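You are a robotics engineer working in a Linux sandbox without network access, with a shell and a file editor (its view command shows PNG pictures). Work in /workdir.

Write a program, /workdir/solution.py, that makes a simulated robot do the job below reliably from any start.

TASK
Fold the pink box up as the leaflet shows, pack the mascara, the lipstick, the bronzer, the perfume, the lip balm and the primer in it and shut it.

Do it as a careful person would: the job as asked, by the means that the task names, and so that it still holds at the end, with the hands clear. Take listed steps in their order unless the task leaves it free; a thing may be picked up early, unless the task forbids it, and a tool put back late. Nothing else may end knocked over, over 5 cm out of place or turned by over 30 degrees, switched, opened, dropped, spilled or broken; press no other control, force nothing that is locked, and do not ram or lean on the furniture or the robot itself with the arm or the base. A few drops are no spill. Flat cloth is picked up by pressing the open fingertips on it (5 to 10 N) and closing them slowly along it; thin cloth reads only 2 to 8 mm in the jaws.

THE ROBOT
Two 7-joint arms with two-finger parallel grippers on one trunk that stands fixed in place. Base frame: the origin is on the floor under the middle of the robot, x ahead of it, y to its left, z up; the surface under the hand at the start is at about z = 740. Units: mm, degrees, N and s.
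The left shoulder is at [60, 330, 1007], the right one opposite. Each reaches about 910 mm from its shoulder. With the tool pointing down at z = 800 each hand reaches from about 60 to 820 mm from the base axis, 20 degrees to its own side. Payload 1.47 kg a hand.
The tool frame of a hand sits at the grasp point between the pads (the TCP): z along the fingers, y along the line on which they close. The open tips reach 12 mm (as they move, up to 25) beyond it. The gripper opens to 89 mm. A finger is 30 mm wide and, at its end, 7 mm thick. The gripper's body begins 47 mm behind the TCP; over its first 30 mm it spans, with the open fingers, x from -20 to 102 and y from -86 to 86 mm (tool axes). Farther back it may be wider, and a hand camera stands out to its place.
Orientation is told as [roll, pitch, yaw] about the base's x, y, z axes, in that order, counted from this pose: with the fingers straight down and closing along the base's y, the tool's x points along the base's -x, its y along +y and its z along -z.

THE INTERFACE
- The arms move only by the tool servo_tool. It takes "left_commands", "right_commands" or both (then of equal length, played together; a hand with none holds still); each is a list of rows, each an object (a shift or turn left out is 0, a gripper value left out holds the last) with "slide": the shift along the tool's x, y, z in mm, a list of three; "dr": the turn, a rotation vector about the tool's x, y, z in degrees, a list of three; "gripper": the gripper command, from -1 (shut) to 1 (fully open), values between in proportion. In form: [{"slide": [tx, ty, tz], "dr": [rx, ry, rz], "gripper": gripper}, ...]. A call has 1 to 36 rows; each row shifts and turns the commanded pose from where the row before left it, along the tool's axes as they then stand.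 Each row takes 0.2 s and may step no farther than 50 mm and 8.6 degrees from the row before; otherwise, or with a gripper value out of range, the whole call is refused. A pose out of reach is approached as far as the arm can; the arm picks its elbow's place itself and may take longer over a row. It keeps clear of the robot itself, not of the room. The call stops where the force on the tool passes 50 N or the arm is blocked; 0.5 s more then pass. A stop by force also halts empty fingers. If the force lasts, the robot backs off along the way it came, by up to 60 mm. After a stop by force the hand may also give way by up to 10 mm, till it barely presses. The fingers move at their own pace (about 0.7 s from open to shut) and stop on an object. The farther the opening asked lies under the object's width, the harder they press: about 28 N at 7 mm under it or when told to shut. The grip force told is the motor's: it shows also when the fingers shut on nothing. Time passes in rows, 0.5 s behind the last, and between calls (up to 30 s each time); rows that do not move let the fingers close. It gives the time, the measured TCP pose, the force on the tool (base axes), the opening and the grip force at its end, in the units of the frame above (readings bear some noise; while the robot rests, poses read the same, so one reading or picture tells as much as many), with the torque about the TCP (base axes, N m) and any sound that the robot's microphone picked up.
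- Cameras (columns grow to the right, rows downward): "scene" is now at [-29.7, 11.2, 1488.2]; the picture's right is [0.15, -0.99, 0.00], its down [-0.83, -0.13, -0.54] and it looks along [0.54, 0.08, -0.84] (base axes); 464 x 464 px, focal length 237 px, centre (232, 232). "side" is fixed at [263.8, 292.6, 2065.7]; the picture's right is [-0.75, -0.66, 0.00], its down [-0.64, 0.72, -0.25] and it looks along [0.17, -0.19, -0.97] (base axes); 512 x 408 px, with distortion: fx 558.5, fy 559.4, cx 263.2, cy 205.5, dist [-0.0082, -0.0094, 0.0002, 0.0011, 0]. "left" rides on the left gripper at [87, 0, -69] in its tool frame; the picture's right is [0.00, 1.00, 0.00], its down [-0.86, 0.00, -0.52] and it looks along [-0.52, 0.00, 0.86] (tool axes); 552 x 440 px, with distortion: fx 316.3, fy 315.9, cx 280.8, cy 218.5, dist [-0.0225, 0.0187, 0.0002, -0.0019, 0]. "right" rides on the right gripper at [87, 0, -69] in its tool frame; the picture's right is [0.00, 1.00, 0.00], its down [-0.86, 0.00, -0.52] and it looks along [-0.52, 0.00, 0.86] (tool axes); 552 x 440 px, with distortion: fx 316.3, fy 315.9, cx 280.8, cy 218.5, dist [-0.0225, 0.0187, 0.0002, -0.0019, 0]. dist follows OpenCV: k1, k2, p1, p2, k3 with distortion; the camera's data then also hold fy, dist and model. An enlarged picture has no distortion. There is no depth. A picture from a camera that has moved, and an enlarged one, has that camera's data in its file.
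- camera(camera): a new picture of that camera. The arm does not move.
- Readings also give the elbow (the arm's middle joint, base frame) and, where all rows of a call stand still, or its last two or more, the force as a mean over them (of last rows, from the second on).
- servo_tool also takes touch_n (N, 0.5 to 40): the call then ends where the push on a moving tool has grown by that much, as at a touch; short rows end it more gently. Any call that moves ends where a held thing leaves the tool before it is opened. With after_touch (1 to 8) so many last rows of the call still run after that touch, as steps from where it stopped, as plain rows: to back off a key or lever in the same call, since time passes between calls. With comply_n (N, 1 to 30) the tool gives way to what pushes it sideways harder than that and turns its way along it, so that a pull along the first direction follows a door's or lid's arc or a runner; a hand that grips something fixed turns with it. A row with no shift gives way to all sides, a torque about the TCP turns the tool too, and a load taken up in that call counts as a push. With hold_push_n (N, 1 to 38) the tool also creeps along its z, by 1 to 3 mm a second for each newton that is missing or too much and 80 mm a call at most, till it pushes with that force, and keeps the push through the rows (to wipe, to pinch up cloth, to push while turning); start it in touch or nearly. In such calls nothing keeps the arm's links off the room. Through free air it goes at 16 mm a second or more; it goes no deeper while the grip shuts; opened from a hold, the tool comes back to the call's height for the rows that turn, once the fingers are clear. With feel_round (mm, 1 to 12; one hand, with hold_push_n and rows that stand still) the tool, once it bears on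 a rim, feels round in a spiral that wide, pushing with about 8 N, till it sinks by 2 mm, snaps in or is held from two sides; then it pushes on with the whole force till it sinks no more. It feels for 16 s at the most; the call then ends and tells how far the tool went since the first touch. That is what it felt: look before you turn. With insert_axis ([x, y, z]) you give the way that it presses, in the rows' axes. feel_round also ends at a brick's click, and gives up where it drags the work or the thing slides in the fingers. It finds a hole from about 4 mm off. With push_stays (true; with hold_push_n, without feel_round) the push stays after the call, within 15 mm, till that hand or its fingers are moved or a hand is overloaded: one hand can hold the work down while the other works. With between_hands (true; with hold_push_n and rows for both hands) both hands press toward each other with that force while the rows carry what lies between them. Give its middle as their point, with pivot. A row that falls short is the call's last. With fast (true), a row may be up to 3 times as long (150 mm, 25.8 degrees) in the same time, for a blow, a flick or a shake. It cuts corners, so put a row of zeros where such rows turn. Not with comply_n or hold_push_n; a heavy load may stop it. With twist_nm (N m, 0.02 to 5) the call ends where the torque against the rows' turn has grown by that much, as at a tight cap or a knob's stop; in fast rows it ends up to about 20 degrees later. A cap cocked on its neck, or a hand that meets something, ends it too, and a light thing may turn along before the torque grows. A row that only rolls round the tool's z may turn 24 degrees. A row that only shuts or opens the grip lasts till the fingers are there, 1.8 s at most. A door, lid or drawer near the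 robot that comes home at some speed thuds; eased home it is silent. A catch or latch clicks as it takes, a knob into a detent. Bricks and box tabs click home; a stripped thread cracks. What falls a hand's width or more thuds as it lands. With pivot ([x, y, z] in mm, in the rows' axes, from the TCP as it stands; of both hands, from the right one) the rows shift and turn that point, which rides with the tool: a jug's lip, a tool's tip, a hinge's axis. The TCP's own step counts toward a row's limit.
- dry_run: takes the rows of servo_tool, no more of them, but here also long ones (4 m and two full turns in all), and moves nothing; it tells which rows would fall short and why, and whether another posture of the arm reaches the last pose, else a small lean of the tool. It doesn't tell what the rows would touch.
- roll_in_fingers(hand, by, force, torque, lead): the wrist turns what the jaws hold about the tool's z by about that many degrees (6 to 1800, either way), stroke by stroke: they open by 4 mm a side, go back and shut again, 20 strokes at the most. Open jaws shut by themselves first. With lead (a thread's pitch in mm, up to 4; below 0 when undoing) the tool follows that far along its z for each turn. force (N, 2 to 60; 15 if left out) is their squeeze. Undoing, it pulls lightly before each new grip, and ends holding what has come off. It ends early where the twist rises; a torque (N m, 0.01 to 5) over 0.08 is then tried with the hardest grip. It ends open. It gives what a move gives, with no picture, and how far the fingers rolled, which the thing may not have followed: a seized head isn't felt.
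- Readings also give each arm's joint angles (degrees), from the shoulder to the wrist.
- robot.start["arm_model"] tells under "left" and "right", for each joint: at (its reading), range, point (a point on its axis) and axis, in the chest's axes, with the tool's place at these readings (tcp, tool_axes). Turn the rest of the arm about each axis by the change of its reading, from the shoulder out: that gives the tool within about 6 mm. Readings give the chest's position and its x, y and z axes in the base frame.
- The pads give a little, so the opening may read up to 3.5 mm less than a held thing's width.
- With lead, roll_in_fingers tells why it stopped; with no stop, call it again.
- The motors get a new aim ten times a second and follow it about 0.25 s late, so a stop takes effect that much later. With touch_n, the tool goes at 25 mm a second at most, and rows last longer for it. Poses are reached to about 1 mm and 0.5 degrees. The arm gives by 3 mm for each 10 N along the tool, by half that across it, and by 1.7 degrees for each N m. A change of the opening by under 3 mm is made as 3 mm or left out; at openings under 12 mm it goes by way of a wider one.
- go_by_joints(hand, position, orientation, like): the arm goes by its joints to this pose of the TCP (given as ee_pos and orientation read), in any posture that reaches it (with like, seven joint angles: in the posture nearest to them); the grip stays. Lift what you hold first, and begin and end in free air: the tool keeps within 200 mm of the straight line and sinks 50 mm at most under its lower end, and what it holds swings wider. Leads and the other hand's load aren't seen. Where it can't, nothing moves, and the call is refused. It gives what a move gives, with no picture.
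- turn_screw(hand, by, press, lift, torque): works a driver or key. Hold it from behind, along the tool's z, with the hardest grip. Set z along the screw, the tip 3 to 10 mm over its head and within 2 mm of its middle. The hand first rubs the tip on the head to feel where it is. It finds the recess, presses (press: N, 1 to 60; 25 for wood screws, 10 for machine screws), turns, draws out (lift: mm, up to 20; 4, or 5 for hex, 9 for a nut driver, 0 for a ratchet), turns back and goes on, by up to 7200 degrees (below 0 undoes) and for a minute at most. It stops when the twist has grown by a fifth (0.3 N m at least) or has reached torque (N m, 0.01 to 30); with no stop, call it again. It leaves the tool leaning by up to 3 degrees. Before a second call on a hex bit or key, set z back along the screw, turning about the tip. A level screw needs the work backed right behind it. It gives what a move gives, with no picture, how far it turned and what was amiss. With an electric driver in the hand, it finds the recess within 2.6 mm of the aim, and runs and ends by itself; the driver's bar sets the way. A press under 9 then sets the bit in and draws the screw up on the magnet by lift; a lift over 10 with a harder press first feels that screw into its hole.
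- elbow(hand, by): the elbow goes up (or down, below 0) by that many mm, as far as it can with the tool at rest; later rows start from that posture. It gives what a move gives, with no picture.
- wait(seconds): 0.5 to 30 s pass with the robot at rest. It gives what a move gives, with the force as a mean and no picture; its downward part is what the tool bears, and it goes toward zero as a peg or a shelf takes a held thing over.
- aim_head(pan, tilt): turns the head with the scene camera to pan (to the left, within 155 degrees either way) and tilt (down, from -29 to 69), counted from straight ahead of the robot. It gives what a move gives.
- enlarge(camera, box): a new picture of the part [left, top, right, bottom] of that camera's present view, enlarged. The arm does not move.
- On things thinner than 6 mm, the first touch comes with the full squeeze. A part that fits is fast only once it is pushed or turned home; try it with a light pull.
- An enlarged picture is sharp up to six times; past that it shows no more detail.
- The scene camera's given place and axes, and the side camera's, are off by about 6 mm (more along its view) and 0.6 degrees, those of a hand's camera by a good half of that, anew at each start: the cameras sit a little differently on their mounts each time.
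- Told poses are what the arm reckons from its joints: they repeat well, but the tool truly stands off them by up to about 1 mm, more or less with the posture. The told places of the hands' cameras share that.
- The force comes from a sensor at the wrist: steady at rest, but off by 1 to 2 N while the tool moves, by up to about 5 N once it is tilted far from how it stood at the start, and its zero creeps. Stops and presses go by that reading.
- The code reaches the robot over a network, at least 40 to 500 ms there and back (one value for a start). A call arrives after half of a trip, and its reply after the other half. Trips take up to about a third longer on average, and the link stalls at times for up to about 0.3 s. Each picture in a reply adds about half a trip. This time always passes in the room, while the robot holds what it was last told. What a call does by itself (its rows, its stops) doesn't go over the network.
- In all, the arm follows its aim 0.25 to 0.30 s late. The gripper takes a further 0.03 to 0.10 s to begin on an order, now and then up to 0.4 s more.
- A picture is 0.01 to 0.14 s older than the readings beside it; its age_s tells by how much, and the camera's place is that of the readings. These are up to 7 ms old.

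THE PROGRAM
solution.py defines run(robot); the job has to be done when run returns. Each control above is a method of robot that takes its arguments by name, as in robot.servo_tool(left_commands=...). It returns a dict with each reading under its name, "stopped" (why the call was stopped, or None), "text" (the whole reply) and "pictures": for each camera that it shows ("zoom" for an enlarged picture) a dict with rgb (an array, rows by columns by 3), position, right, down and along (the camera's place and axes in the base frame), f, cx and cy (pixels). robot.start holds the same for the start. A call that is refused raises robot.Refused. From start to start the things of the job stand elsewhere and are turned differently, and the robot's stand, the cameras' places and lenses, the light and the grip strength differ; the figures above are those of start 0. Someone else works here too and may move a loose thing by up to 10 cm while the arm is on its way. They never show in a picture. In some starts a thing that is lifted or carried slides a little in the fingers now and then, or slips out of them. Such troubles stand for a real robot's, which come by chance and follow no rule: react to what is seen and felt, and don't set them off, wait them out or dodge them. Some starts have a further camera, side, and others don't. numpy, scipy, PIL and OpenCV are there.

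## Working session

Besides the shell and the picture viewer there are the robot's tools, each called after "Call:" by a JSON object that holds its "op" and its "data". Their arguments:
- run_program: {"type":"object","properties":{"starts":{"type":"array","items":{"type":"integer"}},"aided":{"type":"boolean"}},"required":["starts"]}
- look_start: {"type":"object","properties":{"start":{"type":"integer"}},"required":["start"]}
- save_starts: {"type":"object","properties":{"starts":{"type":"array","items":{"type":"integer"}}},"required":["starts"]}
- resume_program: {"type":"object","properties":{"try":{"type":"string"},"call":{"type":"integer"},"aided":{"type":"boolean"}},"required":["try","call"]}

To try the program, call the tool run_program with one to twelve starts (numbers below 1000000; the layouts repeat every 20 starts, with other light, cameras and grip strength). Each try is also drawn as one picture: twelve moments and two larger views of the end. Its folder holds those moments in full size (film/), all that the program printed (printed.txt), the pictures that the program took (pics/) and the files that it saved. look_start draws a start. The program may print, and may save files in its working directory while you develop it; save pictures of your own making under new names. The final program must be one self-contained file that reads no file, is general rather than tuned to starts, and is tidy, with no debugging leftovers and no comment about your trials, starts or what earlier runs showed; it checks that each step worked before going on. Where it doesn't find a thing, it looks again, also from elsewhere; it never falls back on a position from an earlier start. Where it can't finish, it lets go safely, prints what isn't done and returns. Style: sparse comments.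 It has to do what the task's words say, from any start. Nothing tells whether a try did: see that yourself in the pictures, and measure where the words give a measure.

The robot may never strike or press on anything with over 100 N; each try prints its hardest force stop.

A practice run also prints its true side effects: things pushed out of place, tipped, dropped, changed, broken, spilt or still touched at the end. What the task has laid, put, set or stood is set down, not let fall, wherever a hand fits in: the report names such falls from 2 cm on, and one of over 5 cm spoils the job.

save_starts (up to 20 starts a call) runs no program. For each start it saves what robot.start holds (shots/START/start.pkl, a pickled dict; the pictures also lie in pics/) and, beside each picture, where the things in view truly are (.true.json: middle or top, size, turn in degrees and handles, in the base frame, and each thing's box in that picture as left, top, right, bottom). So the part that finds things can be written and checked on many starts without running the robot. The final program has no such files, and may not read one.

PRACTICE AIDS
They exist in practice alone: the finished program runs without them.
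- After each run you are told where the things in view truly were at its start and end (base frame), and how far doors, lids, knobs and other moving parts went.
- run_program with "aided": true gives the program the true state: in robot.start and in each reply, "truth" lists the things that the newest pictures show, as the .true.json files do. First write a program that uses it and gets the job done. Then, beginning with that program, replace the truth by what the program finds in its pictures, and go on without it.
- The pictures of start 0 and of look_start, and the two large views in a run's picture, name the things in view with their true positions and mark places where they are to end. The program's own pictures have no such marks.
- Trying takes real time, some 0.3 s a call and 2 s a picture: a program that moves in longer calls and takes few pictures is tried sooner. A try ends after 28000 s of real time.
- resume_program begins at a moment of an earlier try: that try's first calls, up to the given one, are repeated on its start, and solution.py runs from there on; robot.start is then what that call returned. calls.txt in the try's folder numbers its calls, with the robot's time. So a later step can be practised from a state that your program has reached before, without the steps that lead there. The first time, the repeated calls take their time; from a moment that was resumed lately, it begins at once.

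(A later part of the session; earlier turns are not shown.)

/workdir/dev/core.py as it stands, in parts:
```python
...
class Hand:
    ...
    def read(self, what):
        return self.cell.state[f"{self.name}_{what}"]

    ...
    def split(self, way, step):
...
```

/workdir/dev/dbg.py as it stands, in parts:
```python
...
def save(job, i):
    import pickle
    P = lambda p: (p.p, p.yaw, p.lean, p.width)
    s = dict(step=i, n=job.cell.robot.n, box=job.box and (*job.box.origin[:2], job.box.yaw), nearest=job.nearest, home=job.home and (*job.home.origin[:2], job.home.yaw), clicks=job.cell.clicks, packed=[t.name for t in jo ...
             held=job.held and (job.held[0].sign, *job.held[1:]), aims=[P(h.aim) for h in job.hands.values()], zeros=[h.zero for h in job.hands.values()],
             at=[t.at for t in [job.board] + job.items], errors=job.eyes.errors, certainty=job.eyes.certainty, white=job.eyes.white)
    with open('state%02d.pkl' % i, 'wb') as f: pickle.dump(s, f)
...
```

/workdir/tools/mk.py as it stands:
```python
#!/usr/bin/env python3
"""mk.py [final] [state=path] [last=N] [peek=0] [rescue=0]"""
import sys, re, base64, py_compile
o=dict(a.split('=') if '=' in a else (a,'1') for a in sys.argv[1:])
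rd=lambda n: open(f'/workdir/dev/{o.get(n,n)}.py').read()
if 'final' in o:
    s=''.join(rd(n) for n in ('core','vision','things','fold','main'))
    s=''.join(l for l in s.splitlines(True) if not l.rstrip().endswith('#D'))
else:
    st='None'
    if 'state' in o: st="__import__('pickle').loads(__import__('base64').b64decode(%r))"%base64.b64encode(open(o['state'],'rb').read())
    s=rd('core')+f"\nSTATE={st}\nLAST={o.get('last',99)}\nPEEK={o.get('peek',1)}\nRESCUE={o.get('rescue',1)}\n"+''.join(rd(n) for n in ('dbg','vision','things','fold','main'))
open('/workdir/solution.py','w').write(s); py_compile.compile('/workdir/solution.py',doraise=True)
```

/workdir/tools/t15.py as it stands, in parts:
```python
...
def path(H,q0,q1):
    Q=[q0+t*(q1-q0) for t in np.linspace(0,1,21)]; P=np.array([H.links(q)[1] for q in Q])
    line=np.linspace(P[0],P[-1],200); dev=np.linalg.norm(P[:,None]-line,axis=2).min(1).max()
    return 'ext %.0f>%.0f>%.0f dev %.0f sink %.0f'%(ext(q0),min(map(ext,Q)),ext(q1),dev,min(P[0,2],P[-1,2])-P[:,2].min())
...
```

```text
truly, at the start (base frame, mm): pink box middle [509.0, 135.0, 741.0], turned -99.0 degrees; mascara middle [538.0, -193.0, 757.0], turned 170.0 degrees; pink box inside top [511.0, 134.0, 743.0], turned -99.0 degrees; lipstick middle [537.0, -270.0, 758.0], turned 170.0 degrees; bronzer middle [579.0, -109.0, 757.0], turned 170.0 degrees; perfume middle [444.0, -254.0, 761.0], turned 170.0 degrees; lip balm middle [449.0, -156.0, 758.0], turned 170.0 degrees; primer middle [485.0, -91.0, 760.0], turned 170.0 degrees; small work board middle [511.0, -176.0, 744.0], turned 170.0 degrees; pink box right front ear middle [396.0, 27.0, 741.0], turned to -0.0 degrees (shut 90.0, open 0.0); pink box wall top middle [392.0, 152.0,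 741.0], turned to -0.0 degrees (shut 90.0, open 0.0); pink box front wall middle [417.0, 149.0, 741.0], turned to -0.0 degrees (shut 90.0, open 0.0); pink box inner wall middle [368.0, 156.0, 741.0], turned to 0.0 degrees (shut 90.0, open 0.0); pink box right side middle [491.0, 13.0, 741.0], turned to 0.0 degrees (shut 90.0, open 0.0); pink box left front ear middle [434.0, 271.0, 741.0], turned to -0.0 degrees (shut 90.0, open 0.0); pink box right back ear middle [582.0, -1.0, 741.0], turned to 0.0 degrees (shut 90.0, open 0.0)
truly, at the end (base frame, mm): pink box middle [406.0, 223.0, 741.0], turned -91.0 degrees; mascara middle [447.0, 263.0, 752.0], turned -91.0 degrees; pink box inside top [408.0, 223.0, 743.0], turned -91.0 degrees; lipstick middle [444.0, 171.0, 753.0], turned -91.0 degrees; bronzer middle [389.0, 286.0, 752.0], turned -151.0 degrees; perfume middle [391.0, 239.0, 756.0], turned 179.0 degrees; lip balm middle [387.0, 198.0, 753.0], turned -151.0 degrees; primer middle [390.0, 158.0, 755.0], turned -151.0 degrees; pink box right lid wing middle [410.0, 126.0, 769.0], turned to 89.8 degrees (shut 90.0, open 0.0); pink box left lid wing middle [412.0, 320.0, 769.0], turned to 88.9 degrees (shut 90.0, open 0.0); pink box right side middle [406.0, 122.0, 763.0], turned to 90.6 degrees (shut 90.0, open 0.0); pink box left side middle [407.0, 325.0, 763.0], turned to 89.0 degrees (shut 90.0, open 0.0); pink box left back ear middle [476.0, 300.0, 763.0], turned to 89.3 degrees (shut 90.0, open 0.0); pink box right back ear middle [474.0, 145.0, 763.0], turned to 89.4 degrees (shut 90.0, open 0.0); pink box right front ear middle [337.0, 149.0, 763.0], turned to 89.6 degrees (shut 90.0, open 0.0); pink box left front ear middle [339.0, 298.0, 763.0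], turned to 89.5 degrees (shut 90.0, open 0.0)
truly, parts that move: pink box right front ear turns from 90 (shut) to 0 (open) degrees: -0 at the start, -12.9 to 172 on the way, 89.6 at the end; pink box wall top turns from 90 (shut) to 0 (open) degrees: -0 at the start, -3 to 87.5 on the way, 87.4 at the end; pink box front wall turns from 90 (shut) to 0 (open) degrees: -0 at the start, -0 to 90.7 on the way, 89.3 at the end; pink box inner wall turns from 90 (shut) to 0 (open) degrees: 0 at the start, -4 to 110.8 on the way, 91.7 at the end; pink box right side turns from 90 (shut) to 0 (open) degrees: 0 at the start, 0 to 141.2 on the way, 90.6 at the end; pink box left front ear turns from 90 (shut) to 0 (open) degrees: -0 at the start, -10.4 to 172 on the way, 89.5 at the end; pink box right back ear turns from 90 (shut) to 0 (open) degrees: 0 at the start, -12.8 to 172 on the way, 89.4 at the end; pink box back wall turns from 90 (shut) to 0 (open) degrees: -0 at the start, -0.1 to 90.6 on the way, 87 at the end
The box is folded, packed and shut.

start 847: the program ran to its end; ended at 814 s after 435 calls; force stops 0; side effects: none; picture: runs/076_start847/film.png
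truly, at the start (base frame, mm): pink box middle [481.0, 167.0, 741.0], turned -92.0 degrees; mascara middle [446.0, -47.0, 757.0], turned -92.0 degrees; pink box inside top [483.0, 167.0, 743.0], turned -92.0 degrees; lipstick middle [522.0, -37.0, 758.0], turned -92.0 degrees; bronzer middle [356.0, -18.0, 757.0], turned -92.0 degrees; perfume middle [519.0, -131.0, 761.0], turned -92.0 degrees; lip balm middle [421.0, -140.0, 758.0], turned -92.0 degrees; primer middle [352.0, -114.0, 760.0], turned -92.0 degrees; pink box left back ear middle [578.0, 286.0, 741.0], turned to 0.0 degrees (shut 90.0, open 0.0); small work board middle [433.0, -76.0, 744.0], turned -92.0 degrees; pink box left lid wing middle [669.0, 273.0, 741.0], turned to 0.0 degrees (shut 90.0, open 0.0); pink box left side middle [486.0, 290.0, 741.0], turned to 0.0 degrees (shut 90.0, open 0.0); pink box back wall middle [574.0, 164.0, 741.0], turned to -0.0 degrees (shut 90.0, open 0.0); pink box lid middle [662.0, 160.0, 741.0], turned to 0.0 degrees (shut 90.0, open 0.0); pink box left front ear middle [390.0, 294.0, 741.0], turned to -0.0 degrees (shut 90.0, open 0.0); pink box lid flap middle [746.0, 157.0, 741.0], turned to 0.0 degrees (shut 90.0, open 0.0)
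truly, at the end (base frame, mm): pink box middle [391.0, 218.0, 741.0], turned -90.0 degrees; mascara middle [429.0, 258.0, 752.0], turned -90.0 degrees; pink box inside top [393.0, 218.0, 743.0], turned -90.0 degrees; lipstick middle [428.0, 168.0, 753.0], turned -90.0 degrees; bronzer middle [374.0, 281.0, 752.0], turned -52.0 degrees; perfume middle [373.0, 234.0, 756.0], turned 0.0 degrees; lip balm middle [374.0, 191.0, 753.0], turned -62.0 degrees; primer middle [374.0, 151.0, 755.0], turned -52.0 degrees; pink box right lid wing middle [396.0, 121.0, 769.0], turned to 90.5 degrees (shut 90.0, open 0.0); pink box left lid wing middle [395.0, 315.0, 769.0], turned to 90.2 degrees (shut 90.0, open 0.0); pink box right side middle [391.0, 117.0, 763.0], turned to 90.1 degrees (shut 90.0, open 0.0); pink box left side middle [391.0, 320.0, 763.0], turned to 89.0 degrees (shut 90.0, open 0.0); small work board middle [433.0, -76.0, 744.0], turned -92.0 degrees; pink box right back ear middle [460.0, 141.0, 763.0], turned to 89.3 degrees (shut 90.0, open 0.0); pink box left back ear middle [459.0, 296.0, 763.0], turned to 89.3 degrees (shut 90.0, open 0.0); pink box left front ear middle [322.0, 293.0, 763.0], turned to 89.5 degrees (shut 90.0, open 0.0)
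truly, parts that move: pink box left back ear turns from 90 (shut) to 0 (open) degrees: 0 at the start, -9.8 to 172 on the way, 89.3 at the end; pink box left lid wing turns from 90 (shut) to 0 (open) degrees: 0 at the start, 0 to 172 on the way, 90.2 at the end; pink box left side turns from 90 (shut) to 0 (open) degrees: 0 at the start, 0 to 139.7 on the way, 89 at the end; pink box back wall turns from 90 (shut) to 0 (open) degrees: -0 at the start, -0.1 to 90.6 on the way, 87 at the end; pink box lid turns from 90 (shut) to 0 (open) degrees: 0 at the start, 0 to 92.4 on the way, 92.4 at the end; pink box left front ear turns from 90 (shut) to 0 (open) degrees: -0 at the start, -9.8 to 172 on the way, 89.5 at the end; pink box lid flap turns from 90 (shut) to 0 (open) degrees: 0 at the start, 0 to 105.7 on the way, 86.9 at the end; pink box right back ear turns from 90 (shut) to 0 (open) degrees: 0 at the start, -10.9 to 172 on the way, 89.3 at the end
The box is folded, packed and shut.

start 948: the program ran to its end; ended at 778 s after 481 calls; force stops 1, the hardest at 50 N; side effects: none; picture: runs/076_start948/film.png
truly, at the start (base frame, mm): pink box middle [489.0, 184.0, 741.0], turned -75.0 degrees; mascara middle [470.0, -104.0, 757.0], turned -98.0 degrees; pink box inside top [490.0, 185.0, 743.0], turned -75.0 degrees; lipstick middle [547.0, -103.0, 758.0], turned -98.0 degrees; bronzer middle [385.0, -65.0, 757.0], turned -98.0 degrees; perfume middle [533.0, -196.0, 761.0], turned -98.0 degrees; lip balm middle [435.0, -194.0, 758.0], turned -98.0 degrees; primer middle [369.0, -160.0, 760.0], turned -98.0 degrees; pink box front wall middle [399.0, 160.0, 741.0], turned to -0.0 degrees (shut 90.0, open 0.0); pink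 box wall top middle [375.0, 154.0, 741.0], turned to -0.0 degrees (shut 90.0, open 0.0); small work board middle [454.0, -132.0, 744.0], turned -98.0 degrees; pink box inner wall middle [351.0, 148.0, 741.0], turned to 0.0 degrees (shut 90.0, open 0.0); pink box right front ear middle [428.0, 41.0, 741.0], turned to -0.0 degrees (shut 90.0, open 0.0); pink box right side middle [521.0, 65.0, 741.0], turned to 0.0 degrees (shut 90.0, open 0.0); pink box left front ear middle [365.0, 279.0, 741.0], turned to -0.0 degrees (shut 90.0, open 0.0); pink box back wall middle [579.0, 209.0, 741.0], turned to -0.0 degrees (shut 90.0, open 0.0)
truly, at the end (base frame, mm): pink box middle [395.0, 217.0, 741.0], turned -89.0 degrees; mascara middle [430.0, 256.0, 752.0], turned -89.0 degrees; pink box inside top [397.0, 217.0, 743.0], turned -89.0 degrees; lipstick middle [431.0, 166.0, 753.0], turned -89.0 degrees; bronzer middle [374.0, 283.0, 752.0], turned -59.0 degrees; perfume middle [375.0, 235.0, 756.0], turned 1.0 degrees; primer middle [377.0, 153.0, 755.0], turned -58.0 degrees; pink box right lid wing middle [401.0, 119.0, 768.0], turned to 88.4 degrees (shut 90.0, open 0.0); pink box right side middle [397.0, 115.0, 763.0], turned to 90.1 degrees (shut 90.0, open 0.0); pink box left lid wing middle [399.0, 314.0, 768.0], turned to 88.9 degrees (shut 90.0, open 0.0); pink box left side middle [394.0, 319.0, 763.0], turned to 89.1 degrees (shut 90.0, open 0.0); pink box right back ear middle [465.0, 141.0, 763.0], turned to 89.3 degrees (shut 90.0, open 0.0); pink box left back ear middle [463.0, 295.0, 763.0], turned to 89.5 degrees (shut 90.0, open 0.0); pink box right front ear middle [328.0, 142.0, 763.0], turned to 89.5 degrees (shut 90.0, open 0.0); pink box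 left front ear middle [326.0, 291.0, 763.0], turned to 89.5 degrees (shut 90.0, open 0.0); small work board middle [454.0, -132.0, 744.0], turned -98.0 degrees
truly, parts that move: pink box front wall turns from 90 (shut) to 0 (open) degrees: -0 at the start, -0 to 90.7 on the way, 89.3 at the end; pink box wall top turns from 90 (shut) to 0 (open) degrees: -0 at the start, -0 to 83.8 on the way, 83.8 at the end; pink box inner wall turns from 90 (shut) to 0 (open) degrees: 0 at the start, -1.4 to 110.4 on the way, 95.2 at the end; pink box right front ear turns from 90 (shut) to 0 (open) degrees: -0 at the start, -11.9 to 172 on the way, 89.5 at the end; pink box right side turns from 90 (shut) to 0 (open) degrees: 0 at the start, 0 to 140.8 on the way, 90.1 at the end; pink box left front ear turns from 90 (shut) to 0 (open) degrees: -0 at the start, -10.1 to 172 on the way, 89.5 at the end; pink box back wall turns from 90 (shut) to 0 (open) degrees: -0 at the start, -0.1 to 90.6 on the way, 87.1 at the end; pink box lid turns from 90 (shut) to 0 (open) degrees: 0 at the start, 0 to 93.3 on the way, 93.3 at the end
The box is folded, packed and shut.

start 1049: the program ran to its end; ended at 804 s after 439 calls; force stops 0; side effects: none; picture: runs/076_start1049/film.png
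truly, at the start (base frame, mm): pink box middle [542.0, 124.0, 741.0], turned -102.0 degrees; mascara middle [477.0, -180.0, 757.0], turned 93.0 degrees; pink box inside top [544.0, 124.0, 743.0], turned -102.0 degrees; lipstick middle [401.0, -195.0, 758.0], turned 93.0 degrees; bronzer middle [568.0, -201.0, 757.0], turned 93.0 degrees; perfume middle [397.0, -102.0, 761.0], turned 93.0 degrees; lip balm middle [494.0, -85.0, 758.0], turned 93.0 degrees; primer middle [565.0, -105.0, 760.0], turned 93.0 degrees; pink box front wall middle [451.0, 144.0, 741.0], turned to -0.0 degrees (shut 90.0, open 0.0); pink box wall top middle [426.0, 149.0, 741.0], turned to -0.0 degrees (shut 90.0, open 0.0); pink box inner wall middle [403.0, 154.0, 741.0], turned to 0.0 degrees (shut 90.0, open 0.0); small work board middle [487.0, -149.0, 744.0], turned 93.0 degrees; pink box right front ear middle [423.0, 24.0, 741.0], turned to -0.0 degrees (shut 90.0, open 0.0); pink box right side middle [516.0, 4.0, 741.0], turned to 0.0 degrees (shut 90.0, open 0.0); pink box left front ear middle [475.0, 265.0, 741.0], turned to -0.0 degrees (shut 90.0, open 0.0); pink box left side middle [568.0, 245.0, 741.0], turned to 0.0 degrees (shut 90.0, open 0.0)
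truly, at the end (base frame, mm): pink box middle [439.0, 222.0, 741.0], turned -89.0 degrees; mascara middle [477.0, 260.0, 752.0], turned 91.0 degrees; lipstick middle [477.0, 170.0, 753.0], turned 91.0 degrees; bronzer middle [422.0, 287.0, 752.0], turned 134.0 degrees; perfume middle [421.0, 238.0, 756.0], turned -179.0 degrees; lip balm middle [420.0, 196.0, 753.0], turned 124.0 degrees; primer middle [423.0, 156.0, 755.0], turned 134.0 degrees; pink box left lid wing middle [442.0, 319.0, 769.0], turned to 89.4 degrees (shut 90.0, open 0.0); pink box right lid wing middle [444.0, 125.0, 769.0], turned to 90.1 degrees (shut 90.0, open 0.0); pink box left side middle [438.0, 324.0, 763.0], turned to 89.0 degrees (shut 90.0, open 0.0); pink box right side middle [440.0, 121.0, 763.0], turned to 90.1 degrees (shut 90.0, open 0.0); pink box left back ear middle [506.0, 301.0, 763.0], turned to 89.3 degrees (shut 90.0, open 0.0); pink box right back ear middle [508.0, 146.0, 763.0], turned to 89.3 degrees (shut 90.0, open 0.0); pink box left front ear middle [370.0, 296.0, 763.0], turned to 89.5 degrees (shut 90.0, open 0.0); small work board middle [487.0, -149.0, 744.0], turned 93.0 degrees; pink box lid middle [446.0, 222.0, 785.0], turned to 92.3 degrees (shut 90.0, open 0.0)
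truly, parts that move: pink box front wall turns from 90 (shut) to 0 (open) degrees: -0 at the start, -0 to 90.7 on the way, 89.3 at the end; pink box wall top turns from 90 (shut) to 0 (open) degrees: -0 at the start, -3.3 to 88 on the way, 87.9 at the end; pink box inner wall turns from 90 (shut) to 0 (open) degrees: 0 at the start, -4.4 to 111.6 on the way, 91.1 at the end; pink box right front ear turns from 90 (shut) to 0 (open) degrees: -0 at the start, -11.1 to 172 on the way, 89.5 at the end; pink box right side turns from 90 (shut) to 0 (open) degrees: 0 at the start, 0 to 140.3 on the way, 90.1 at the end; pink box left front ear turns from 90 (shut) to 0 (open) degrees: -0 at the start, -10.8 to 172 on the way, 89.5 at the end; pink box left side turns from 90 (shut) to 0 (open) degrees: 0 at the start, 0 to 140.2 on the way, 89 at the end; pink box back wall turns from 90 (shut) to 0 (open) degrees: -0 at the start, -0.1 to 90.6 on the way, 87 at the end
The box is folded, packed and shut.

start 1152: the program ran to its end; ended at 820 s after 418 calls; force stops 0; side effects: none; picture: runs/076_start1152/film.png
truly, at the start (base frame, mm): pink box middle [556.0, 193.0, 741.0], turned -89.0 degrees; mascara middle [578.0, -122.0, 757.0], turned -149.0 degrees; pink box inside top [558.0, 193.0, 743.0], turned -89.0 degrees; lipstick middle [627.0, -182.0, 758.0], turned -149.0 degrees; bronzer middle [555.0, -31.0, 757.0], turned -149.0 degrees; perfume middle [546.0, -229.0, 761.0], turned -149.0 degrees; lip balm middle [486.0, -151.0, 758.0], turned -149.0 degrees; primer middle [471.0, -79.0, 760.0], turned -149.0 degrees; small work board middle [546.0, -127.0, 744.0], turned -149.0 degrees; pink box inner wall middle [414.0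, 191.0, 741.0], turned to 0.0 degrees (shut 90.0, open 0.0); pink box wall top middle [438.0, 191.0, 741.0], turned to -0.0 degrees (shut 90.0, open 0.0); pink box right front ear middle [463.0, 69.0, 741.0], turned to -0.0 degrees (shut 90.0, open 0.0); pink box front wall middle [463.0, 192.0, 741.0], turned to -0.0 degrees (shut 90.0, open 0.0); pink box right side middle [558.0, 70.0, 741.0], turned to 0.0 degrees (shut 90.0, open 0.0); pink box left front ear middle [459.0, 315.0, 741.0], turned to -0.0 degrees (shut 90.0, open 0.0); pink box left side middle [555.0, 316.0, 741.0], turned to 0.0 degrees (shut 90.0, open 0.0)
truly, at the end (base frame, mm): pink box middle [446.0, 215.0, 741.0], turned -87.0 degrees; mascara middle [482.0, 255.0, 752.0], turned -88.0 degrees; pink box inside top [448.0, 215.0, 743.0], turned -87.0 degrees; lipstick middle [483.0, 163.0, 753.0], turned -88.0 degrees; bronzer middle [424.0, 278.0, 752.0], turned -107.0 degrees; perfume middle [428.0, 230.0, 756.0], turned 2.0 degrees; lip balm middle [428.0, 188.0, 753.0], turned -107.0 degrees; primer middle [429.0, 148.0, 755.0], turned -107.0 degrees; pink box left lid wing middle [446.0, 312.0, 769.0], turned to 90.2 degrees (shut 90.0, open 0.0); pink box right lid wing middle [454.0, 118.0, 769.0], turned to 89.7 degrees (shut 90.0, open 0.0); pink box left side middle [441.0, 316.0, 763.0], turned to 89.0 degrees (shut 90.0, open 0.0); pink box right side middle [450.0, 113.0, 763.0], turned to 89.0 degrees (shut 90.0, open 0.0); pink box left back ear middle [511.0, 295.0, 763.0], turned to 89.3 degrees (shut 90.0, open 0.0); pink box right back ear middle [518.0, 140.0, 763.0], turned to 89.3 degrees (shut 90.0, open 0.0); pink box left front ear middle [374.0, 286.0, 763.0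], turned to 89.5 degrees (shut 90.0, open 0.0); pink box right front ear middle [381.0, 137.0, 763.0], turned to 89.5 degrees (shut 90.0, open 0.0)
truly, parts that move: pink box inner wall turns from 90 (shut) to 0 (open) degrees: 0 at the start, -2.9 to 110.5 on the way, 92.1 at the end; pink box wall top turns from 90 (shut) to 0 (open) degrees: -0 at the start, -3.4 to 87.1 on the way, 87 at the end; pink box right front ear turns from 90 (shut) to 0 (open) degrees: -0 at the start, -13.2 to 172 on the way, 89.5 at the end; pink box front wall turns from 90 (shut) to 0 (open) degrees: -0 at the start, -0 to 90.7 on the way, 89.3 at the end; pink box right side turns from 90 (shut) to 0 (open) degrees: 0 at the start, 0 to 141.4 on the way, 89 at the end; pink box left front ear turns from 90 (shut) to 0 (open) degrees: -0 at the start, -13.7 to 172 on the way, 89.5 at the end; pink box left side turns from 90 (shut) to 0 (open) degrees: 0 at the start, 0 to 141.6 on the way, 89 at the end; pink box back wall turns from 90 (shut) to 0 (open) degrees: -0 at the start, -0.1 to 90.6 on the way, 87 at the end
The box is folded, packed and shut.

start 1259: the program ran to its end; ended at 847 s after 488 calls; force stops 0; side effects: none; picture: runs/076_start1259/film.png
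truly, at the start (base frame, mm): pink box middle [455.0, 162.0, 741.0], turned -58.0 degrees; mascara middle [472.0, -128.0, 757.0], turned 9.0 degrees; pink box inside top [456.0, 163.0, 743.0], turned -58.0 degrees; lipstick middle [447.0, -55.0, 758.0], turned 9.0 degrees; bronzer middle [460.0, -221.0, 757.0], turned 9.0 degrees; perfume middle [540.0, -40.0, 761.0], turned 9.0 degrees; lip balm middle [568.0, -134.0, 758.0], turned 9.0 degrees; primer middle [555.0, -207.0, 760.0], turned 9.0 degrees; pink box right side middle [520.0, 58.0, 741.0], turned to 0.0 degrees (shut 90.0, open 0.0); pink box front wall middle [376.0, 113.0, 741.0], turned to -0.0 degrees (shut 90.0, open 0.0); pink box right front ear middle [438.0, 8.0, 741.0], turned to -0.0 degrees (shut 90.0, open 0.0); pink box wall top middle [354.0, 100.0, 741.0], turned to -0.0 degrees (shut 90.0, open 0.0); pink box inner wall middle [334.0, 88.0, 741.0], turned to 0.0 degrees (shut 90.0, open 0.0); pink box right back ear middle [598.0, 107.0, 741.0], turned to 0.0 degrees (shut 90.0, open 0.0); pink box back wall middle [534.0, 211.0, 741.0], turned to -0.0 degrees (shut 90.0, open 0.0); pink box left side middle [390.0, 267.0, 741.0], turned to 0.0 degrees (shut 90.0, open 0.0)
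truly, at the end (base frame, mm): pink box middle [396.0, 217.0, 741.0], turned -90.0 degrees; mascara middle [432.0, 256.0, 752.0], turned 91.0 degrees; pink box inside top [398.0, 217.0, 743.0], turned -90.0 degrees; lipstick middle [433.0, 167.0, 753.0], turned 90.0 degrees; bronzer middle [379.0, 281.0, 752.0], turned 49.0 degrees; perfume middle [380.0, 233.0, 756.0], turned 0.0 degrees; lip balm middle [380.0, 191.0, 753.0], turned 48.0 degrees; primer middle [378.0, 151.0, 755.0], turned 49.0 degrees; pink box right lid wing middle [401.0, 120.0, 769.0], turned to 89.2 degrees (shut 90.0, open 0.0); pink box right side middle [397.0, 116.0, 763.0], turned to 90.1 degrees (shut 90.0, open 0.0); pink box left lid wing middle [400.0, 314.0, 769.0], turned to 89.4 degrees (shut 90.0, open 0.0); pink box left side middle [395.0, 319.0, 763.0], turned to 89.0 degrees (shut 90.0, open 0.0); pink box left back ear middle [464.0, 295.0, 763.0], turned to 89.3 degrees (shut 90.0, open 0.0); pink box right front ear middle [328.0, 142.0, 763.0], turned to 89.5 degrees (shut 90.0, open 0.0); pink box left front ear middle [327.0, 291.0, 763.0], turned to 89.5 degrees (shut 90.0, open 0.0); pink box lid middle [403.0, 217.0, 785.0], turned to 92.6 degrees (shut 90.0, open 0.0)
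truly, parts that move: pink box right side turns from 90 (shut) to 0 (open) degrees: 0 at the start, 0 to 140.7 on the way, 90.1 at the end; pink box front wall turns from 90 (shut) to 0 (open) degrees: -0 at the start, -0 to 90.6 on the way, 89.3 at the end; pink box right front ear turns from 90 (shut) to 0 (open) degrees: -0 at the start, -11.9 to 172 on the way, 89.5 at the end; pink box wall top turns from 90 (shut) to 0 (open) degrees: -0 at the start, -0 to 89.3 on the way, 89.2 at the end; pink box inner wall turns from 90 (shut) to 0 (open) degrees: 0 at the start, -1.5 to 111.8 on the way, 89.9 at the end; pink box right back ear turns from 90 (shut) to 0 (open) degrees: 0 at the start, -11.9 to 172 on the way, 89.3 at the end; pink box back wall turns from 90 (shut) to 0 (open) degrees: -0 at the start, -0.1 to 90.6 on the way, 87 at the end; pink box left side turns from 90 (shut) to 0 (open) degrees: 0 at the start, 0 to 140.3 on the way, 89 at the end
The box is folded, packed and shut.
```

```bash
cd /workdir && ls runs/076_start948 runs/076_start948/film; ls runs/076_start948/pics | tail -24; tail -50 runs/076_start948/calls.txt | cut -c1-140 | head -30; cat tools/mont.py
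```

```text
runs/076_start948:
calls.txt
film
film.png
pics
printed.txt
solution.py

runs/076_start948/film:
00_0s.png
01_43s.png
02_69s.png
03_106s.png
04_135s.png
05_193s.png
06_245s.png
07_342s.png
08_426s.png
09_588s.png
10_693s.png
11_778s.png
491_left.json
491_left.png
492_right.json
492_right.png
497_right.json
497_right.png
502_zoom.json
502_zoom.png
503_left.json
503_left.png
504_right.json
504_right.png
508_zoom.json
508_zoom.png
509_left.json
509_left.png
510_right.json
510_right.png
530_zoom.json
530_zoom.png
531_left.json
531_left.png
532_right.json
532_right.png
432 692.1 s servo_tool
433 693.1 s servo_tool
434 694.8 s go_by_joints
435 696.4 s servo_tool
436 696.4 s camera
437 697.9 s servo_tool
438 700.5 s servo_tool
439 702.0 s servo_tool
440 707.3 s servo_tool
441 707.4 s enlarge
442 707.5 s camera
443 707.5 s camera
444 710.0 s servo_tool
445 713.1 s servo_tool
446 714.2 s servo_tool
447 716.4 s servo_tool
448 716.5 s camera
449 717.7 s servo_tool
450 719.2 s servo_tool
451 722.2 s go_by_joints
452 723.5 s servo_tool
453 723.6 s enlarge
454 723.7 s camera
455 723.8 s camera
456 730.8 s servo_tool
457 733.6 s servo_tool
458 733.6 s enlarge
459 733.7 s camera
460 733.8 s camera
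461 735.8 s servo_tool
import sys, numpy as np
from PIL import Image
# usage: mont.py out cols scale files...
out=sys.argv[1]; cols=int(sys.argv[2]); sc=float(sys.argv[3]); fs=sys.argv[4:]
ims=[Image.open(f).convert('RGB') for f in fs]
ims=[i.resize((int(i.width*sc),int(i.height*sc)),Image.LANCZOS) for i in ims]
w=max(i.width for i in ims); h=max(i.height for i in ims)
M=Image.new('RGB',(w*cols,h*((len(ims)+cols-1)//cols)))
for k,i in enumerate(ims): M.paste(i,((k%cols)*w,(k//cols)*h))
M.save(out)
```

```bash
cd /workdir && cat > tools/endpics.py <<'E'
import sys, glob, os
from PIL import Image, ImageDraw
out, runs = sys.argv[1], sys.argv[2:]
W=270; cols=3
M=Image.new('RGB',(2*W*cols, 230*((len(runs)+cols-1)//cols)))
for k,r in enumerate(runs):
    z=sorted(glob.glob(r+'/pics/*_zoom.png'), key=lambda f:int(os.path.basename(f).split('_')[0]))
    n=int(os.path.basename(z[-3]).split('_')[0])
    a=Image.open(f'{r}/pics/{n+2:03d}_right.png').convert('RGB'); b=Image.open(z[-1]).convert('RGB')
    a=a.crop((110,40,450,330)).resize((W,230),Image.LANCZOS)
    w,h=b.size; b=b.crop((int(.1*w),int(.16*h),int(.9*w),int(.84*h))).resize((W,230),Image.LANCZOS)
    x,y=2*W*(k%cols),230*(k//cols); M.paste(a,(x,y)); M.paste(b,(x+W,y)); ImageDraw.Draw(M).text((x+3,y+3),r.split('start')[-1],fill=(255,255,0))
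M.save(out)
E
python3 tools/endpics.py pics/end076.png runs/076_start*
```

```text
Traceback (most recent call last):
  File "/workdir/tools/endpics.py", line 9, in <module>
    a=Image.open(f'{r}/pics/{n+2:03d}_right.png').convert('RGB'); b=Image.open(z[-1]).convert('RGB')
      ~~~~~~~~~~^^^^^^^^^^^^^^^^^^^^^^^^^^^^^^^^^
FileNotFoundError: [Errno 2] No such file or directory: 'runs/076_start544/pics/446_right.png'
```

View /workdir/pics/end076.png

```text
The path /workdir/pics/end076.png does not exist. Please provide a valid path.
```

```bash
cd /workdir && ls runs/076_start544/pics | grep png | tail -14; ls runs/076_start544/pics | wc -l; tail -32 runs/076_start544/calls.txt | awk '{printf "%s:%s ", $1, $4}'
```

```text
427_right.png
432_zoom.png
433_left.png
434_right.png
439_right.png
444_zoom.png
446_left.png
447_right.png
450_zoom.png
451_left.png
452_right.png
471_zoom.png
472_left.png
473_right.png
238
392:servo_tool 393:servo_tool 394:go_by_joints 395:servo_tool 396:enlarge 397:camera 398:camera 399:servo_tool 400:servo_tool 401:enlarge 402:camera 403:camera 404:servo_tool 405:servo_tool 406:servo_tool 407:servo_tool 408:servo_tool 409:servo_tool 410:servo_tool 411:servo_tool 412:servo_tool 413:servo_tool 414:servo_tool 415:servo_tool 416:servo_tool 417:servo_tool 418:servo_tool 419:servo_tool 420:servo_tool 421:enlarge 422:camera 423:camera 
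```

```bash
cd /workdir && python3 - <<'E'
p='tools/endpics.py'; s=open(p).read()
s=s.replace("a=Image.open(f'{r}/pics/{n+2:03d}_right.png')","a=Image.open(min((f for f in glob.glob(r+'/pics/*_right.png') if int(os.path.basename(f).split('_')[0])>n)))")
open(p,'w').write(s)
E
python3 tools/endpics.py pics/end076.png runs/076_start*
```

```text
(no output)
```

View /workdir/pics/end076.png

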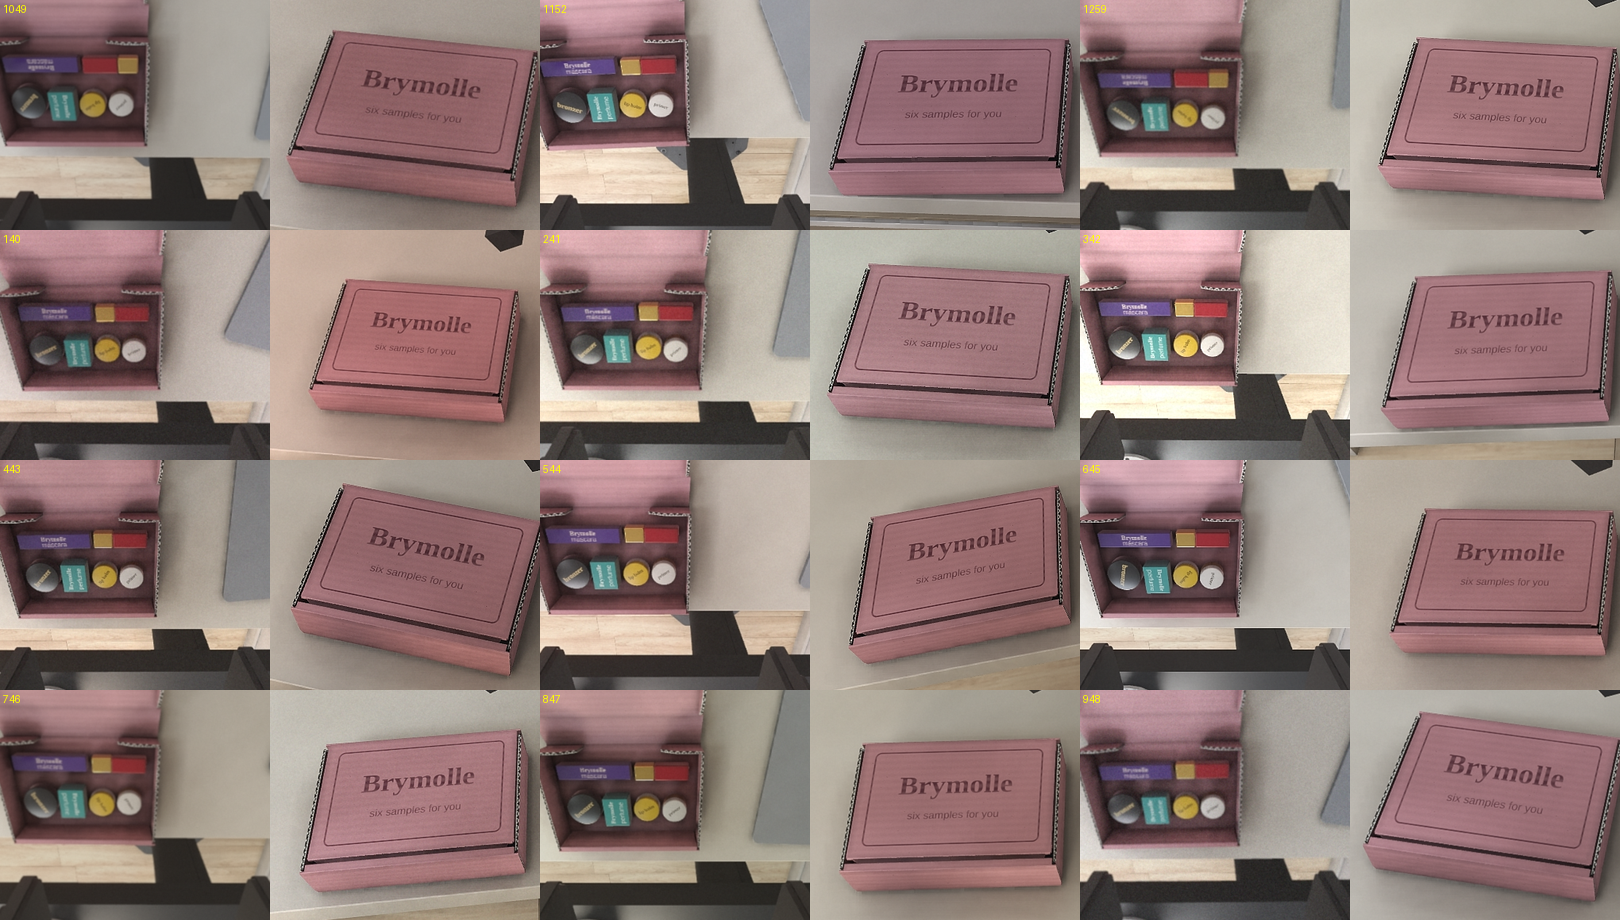

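```bash
cd /workdir && for r in runs/076_start*; do echo "$r joints: $(grep go_by_joints $r/calls.txt | awk '{printf "%s ", $1}') | looks: $(grep enlarge $r/calls.txt | awk '{printf "%s ", $1}')"; done; grep -v -E "servo_tool$|camera$|enlarge$|go_by_joints$" runs/076_start948/calls.txt | head; cat runs/076_start948/printed.txt
```

```text
runs/076_start1049 joints: 1 2 302 306 323 340 357 374 392 409  | looks: 3 17 28 43 56 70 80 87 94 104 111 118 133 158 176 185 195 204 219 230 245 258 271 283 298 313 330 347 364 382 399 411 416 437 
runs/076_start1152 joints: 1 2 280 284 301 319 336 353 371 388  | looks: 3 17 26 42 54 67 77 84 91 101 108 115 130 154 170 181 195 205 221 234 247 261 276 291 309 326 343 361 378 390 395 416 
runs/076_start1259 joints: 1 2 351 355 372 389 406 423 440 457  | looks: 3 16 29 38 66 76 89 102 109 116 126 133 140 167 191 205 214 224 232 258 267 283 295 321 332 347 362 379 396 413 430 447 459 465 486 
runs/076_start140 joints: 1 2 307 311 328 346 363 380 398 415  | looks: 3 16 26 41 52 65 75 82 89 100 107 114 140 165 181 190 200 211 224 234 249 262 276 288 303 318 336 353 370 388 405 417 422 442 
runs/076_start241 joints: 1 2 303 307 324 342 359 376 393 410  | looks: 3 16 24 38 50 63 74 81 88 98 105 112 138 162 177 186 196 205 220 231 245 256 272 284 299 314 332 349 366 383 400 412 417 437 
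runs/076_start342 joints: 1 2 308 312 326 330 347 365 382 399 417 435  | looks: 3 15 25 51 64 76 85 92 99 110 117 124 138 164 182 191 201 210 225 235 251 264 277 289 304 322 337 355 372 389 407 425 437 442 464 
runs/076_start443 joints: 1 2 317 321 338 356 373 390 407 424  | looks: 3 18 29 44 54 68 78 85 92 102 109 116 153 178 195 204 214 224 238 248 263 273 288 298 313 328 346 363 380 397 414 426 431 451 
runs/076_start544 joints: 1 2 288 292 309 326 343 360 377 394  | looks: 3 14 22 38 48 60 69 76 83 94 101 108 123 147 164 173 183 191 205 216 231 242 258 269 284 299 316 333 350 367 384 396 401 421 
runs/076_start645 joints: 1 2 308 312 329 346 364 381 396 400 417 434  | looks: 3 14 22 37 46 60 70 77 84 95 102 109 135 163 167 183 192 202 213 227 238 253 264 278 289 304 319 336 354 371 392 407 424 436 441 461 
runs/076_start746 joints: 1 2 297 301 318 335 352 367 371 388 405 422  | looks: 3 15 23 38 50 63 72 79 86 97 104 111 125 151 169 178 188 197 212 224 239 251 265 278 293 308 325 342 363 378 395 412 424 429 449 
runs/076_start847 joints: 1 2 299 303 320 338 355 373 390 407  | looks: 3 16 24 39 49 62 71 78 85 95 102 109 134 158 173 182 192 200 214 225 240 252 267 280 295 310 328 345 363 380 397 409 414 433 
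runs/076_start948 joints: 1 2 344 348 365 383 400 417 434 451  | looks: 3 16 26 45 55 70 80 93 103 110 117 127 134 141 178 203 219 228 238 248 261 273 287 300 313 325 340 355 373 390 407 424 441 453 458 479 
The box is folded, packed and shut.
```

```bash
cd /workdir && python3 tools/mk.py peek=0 rescue=0
```

```text
(no output)
```

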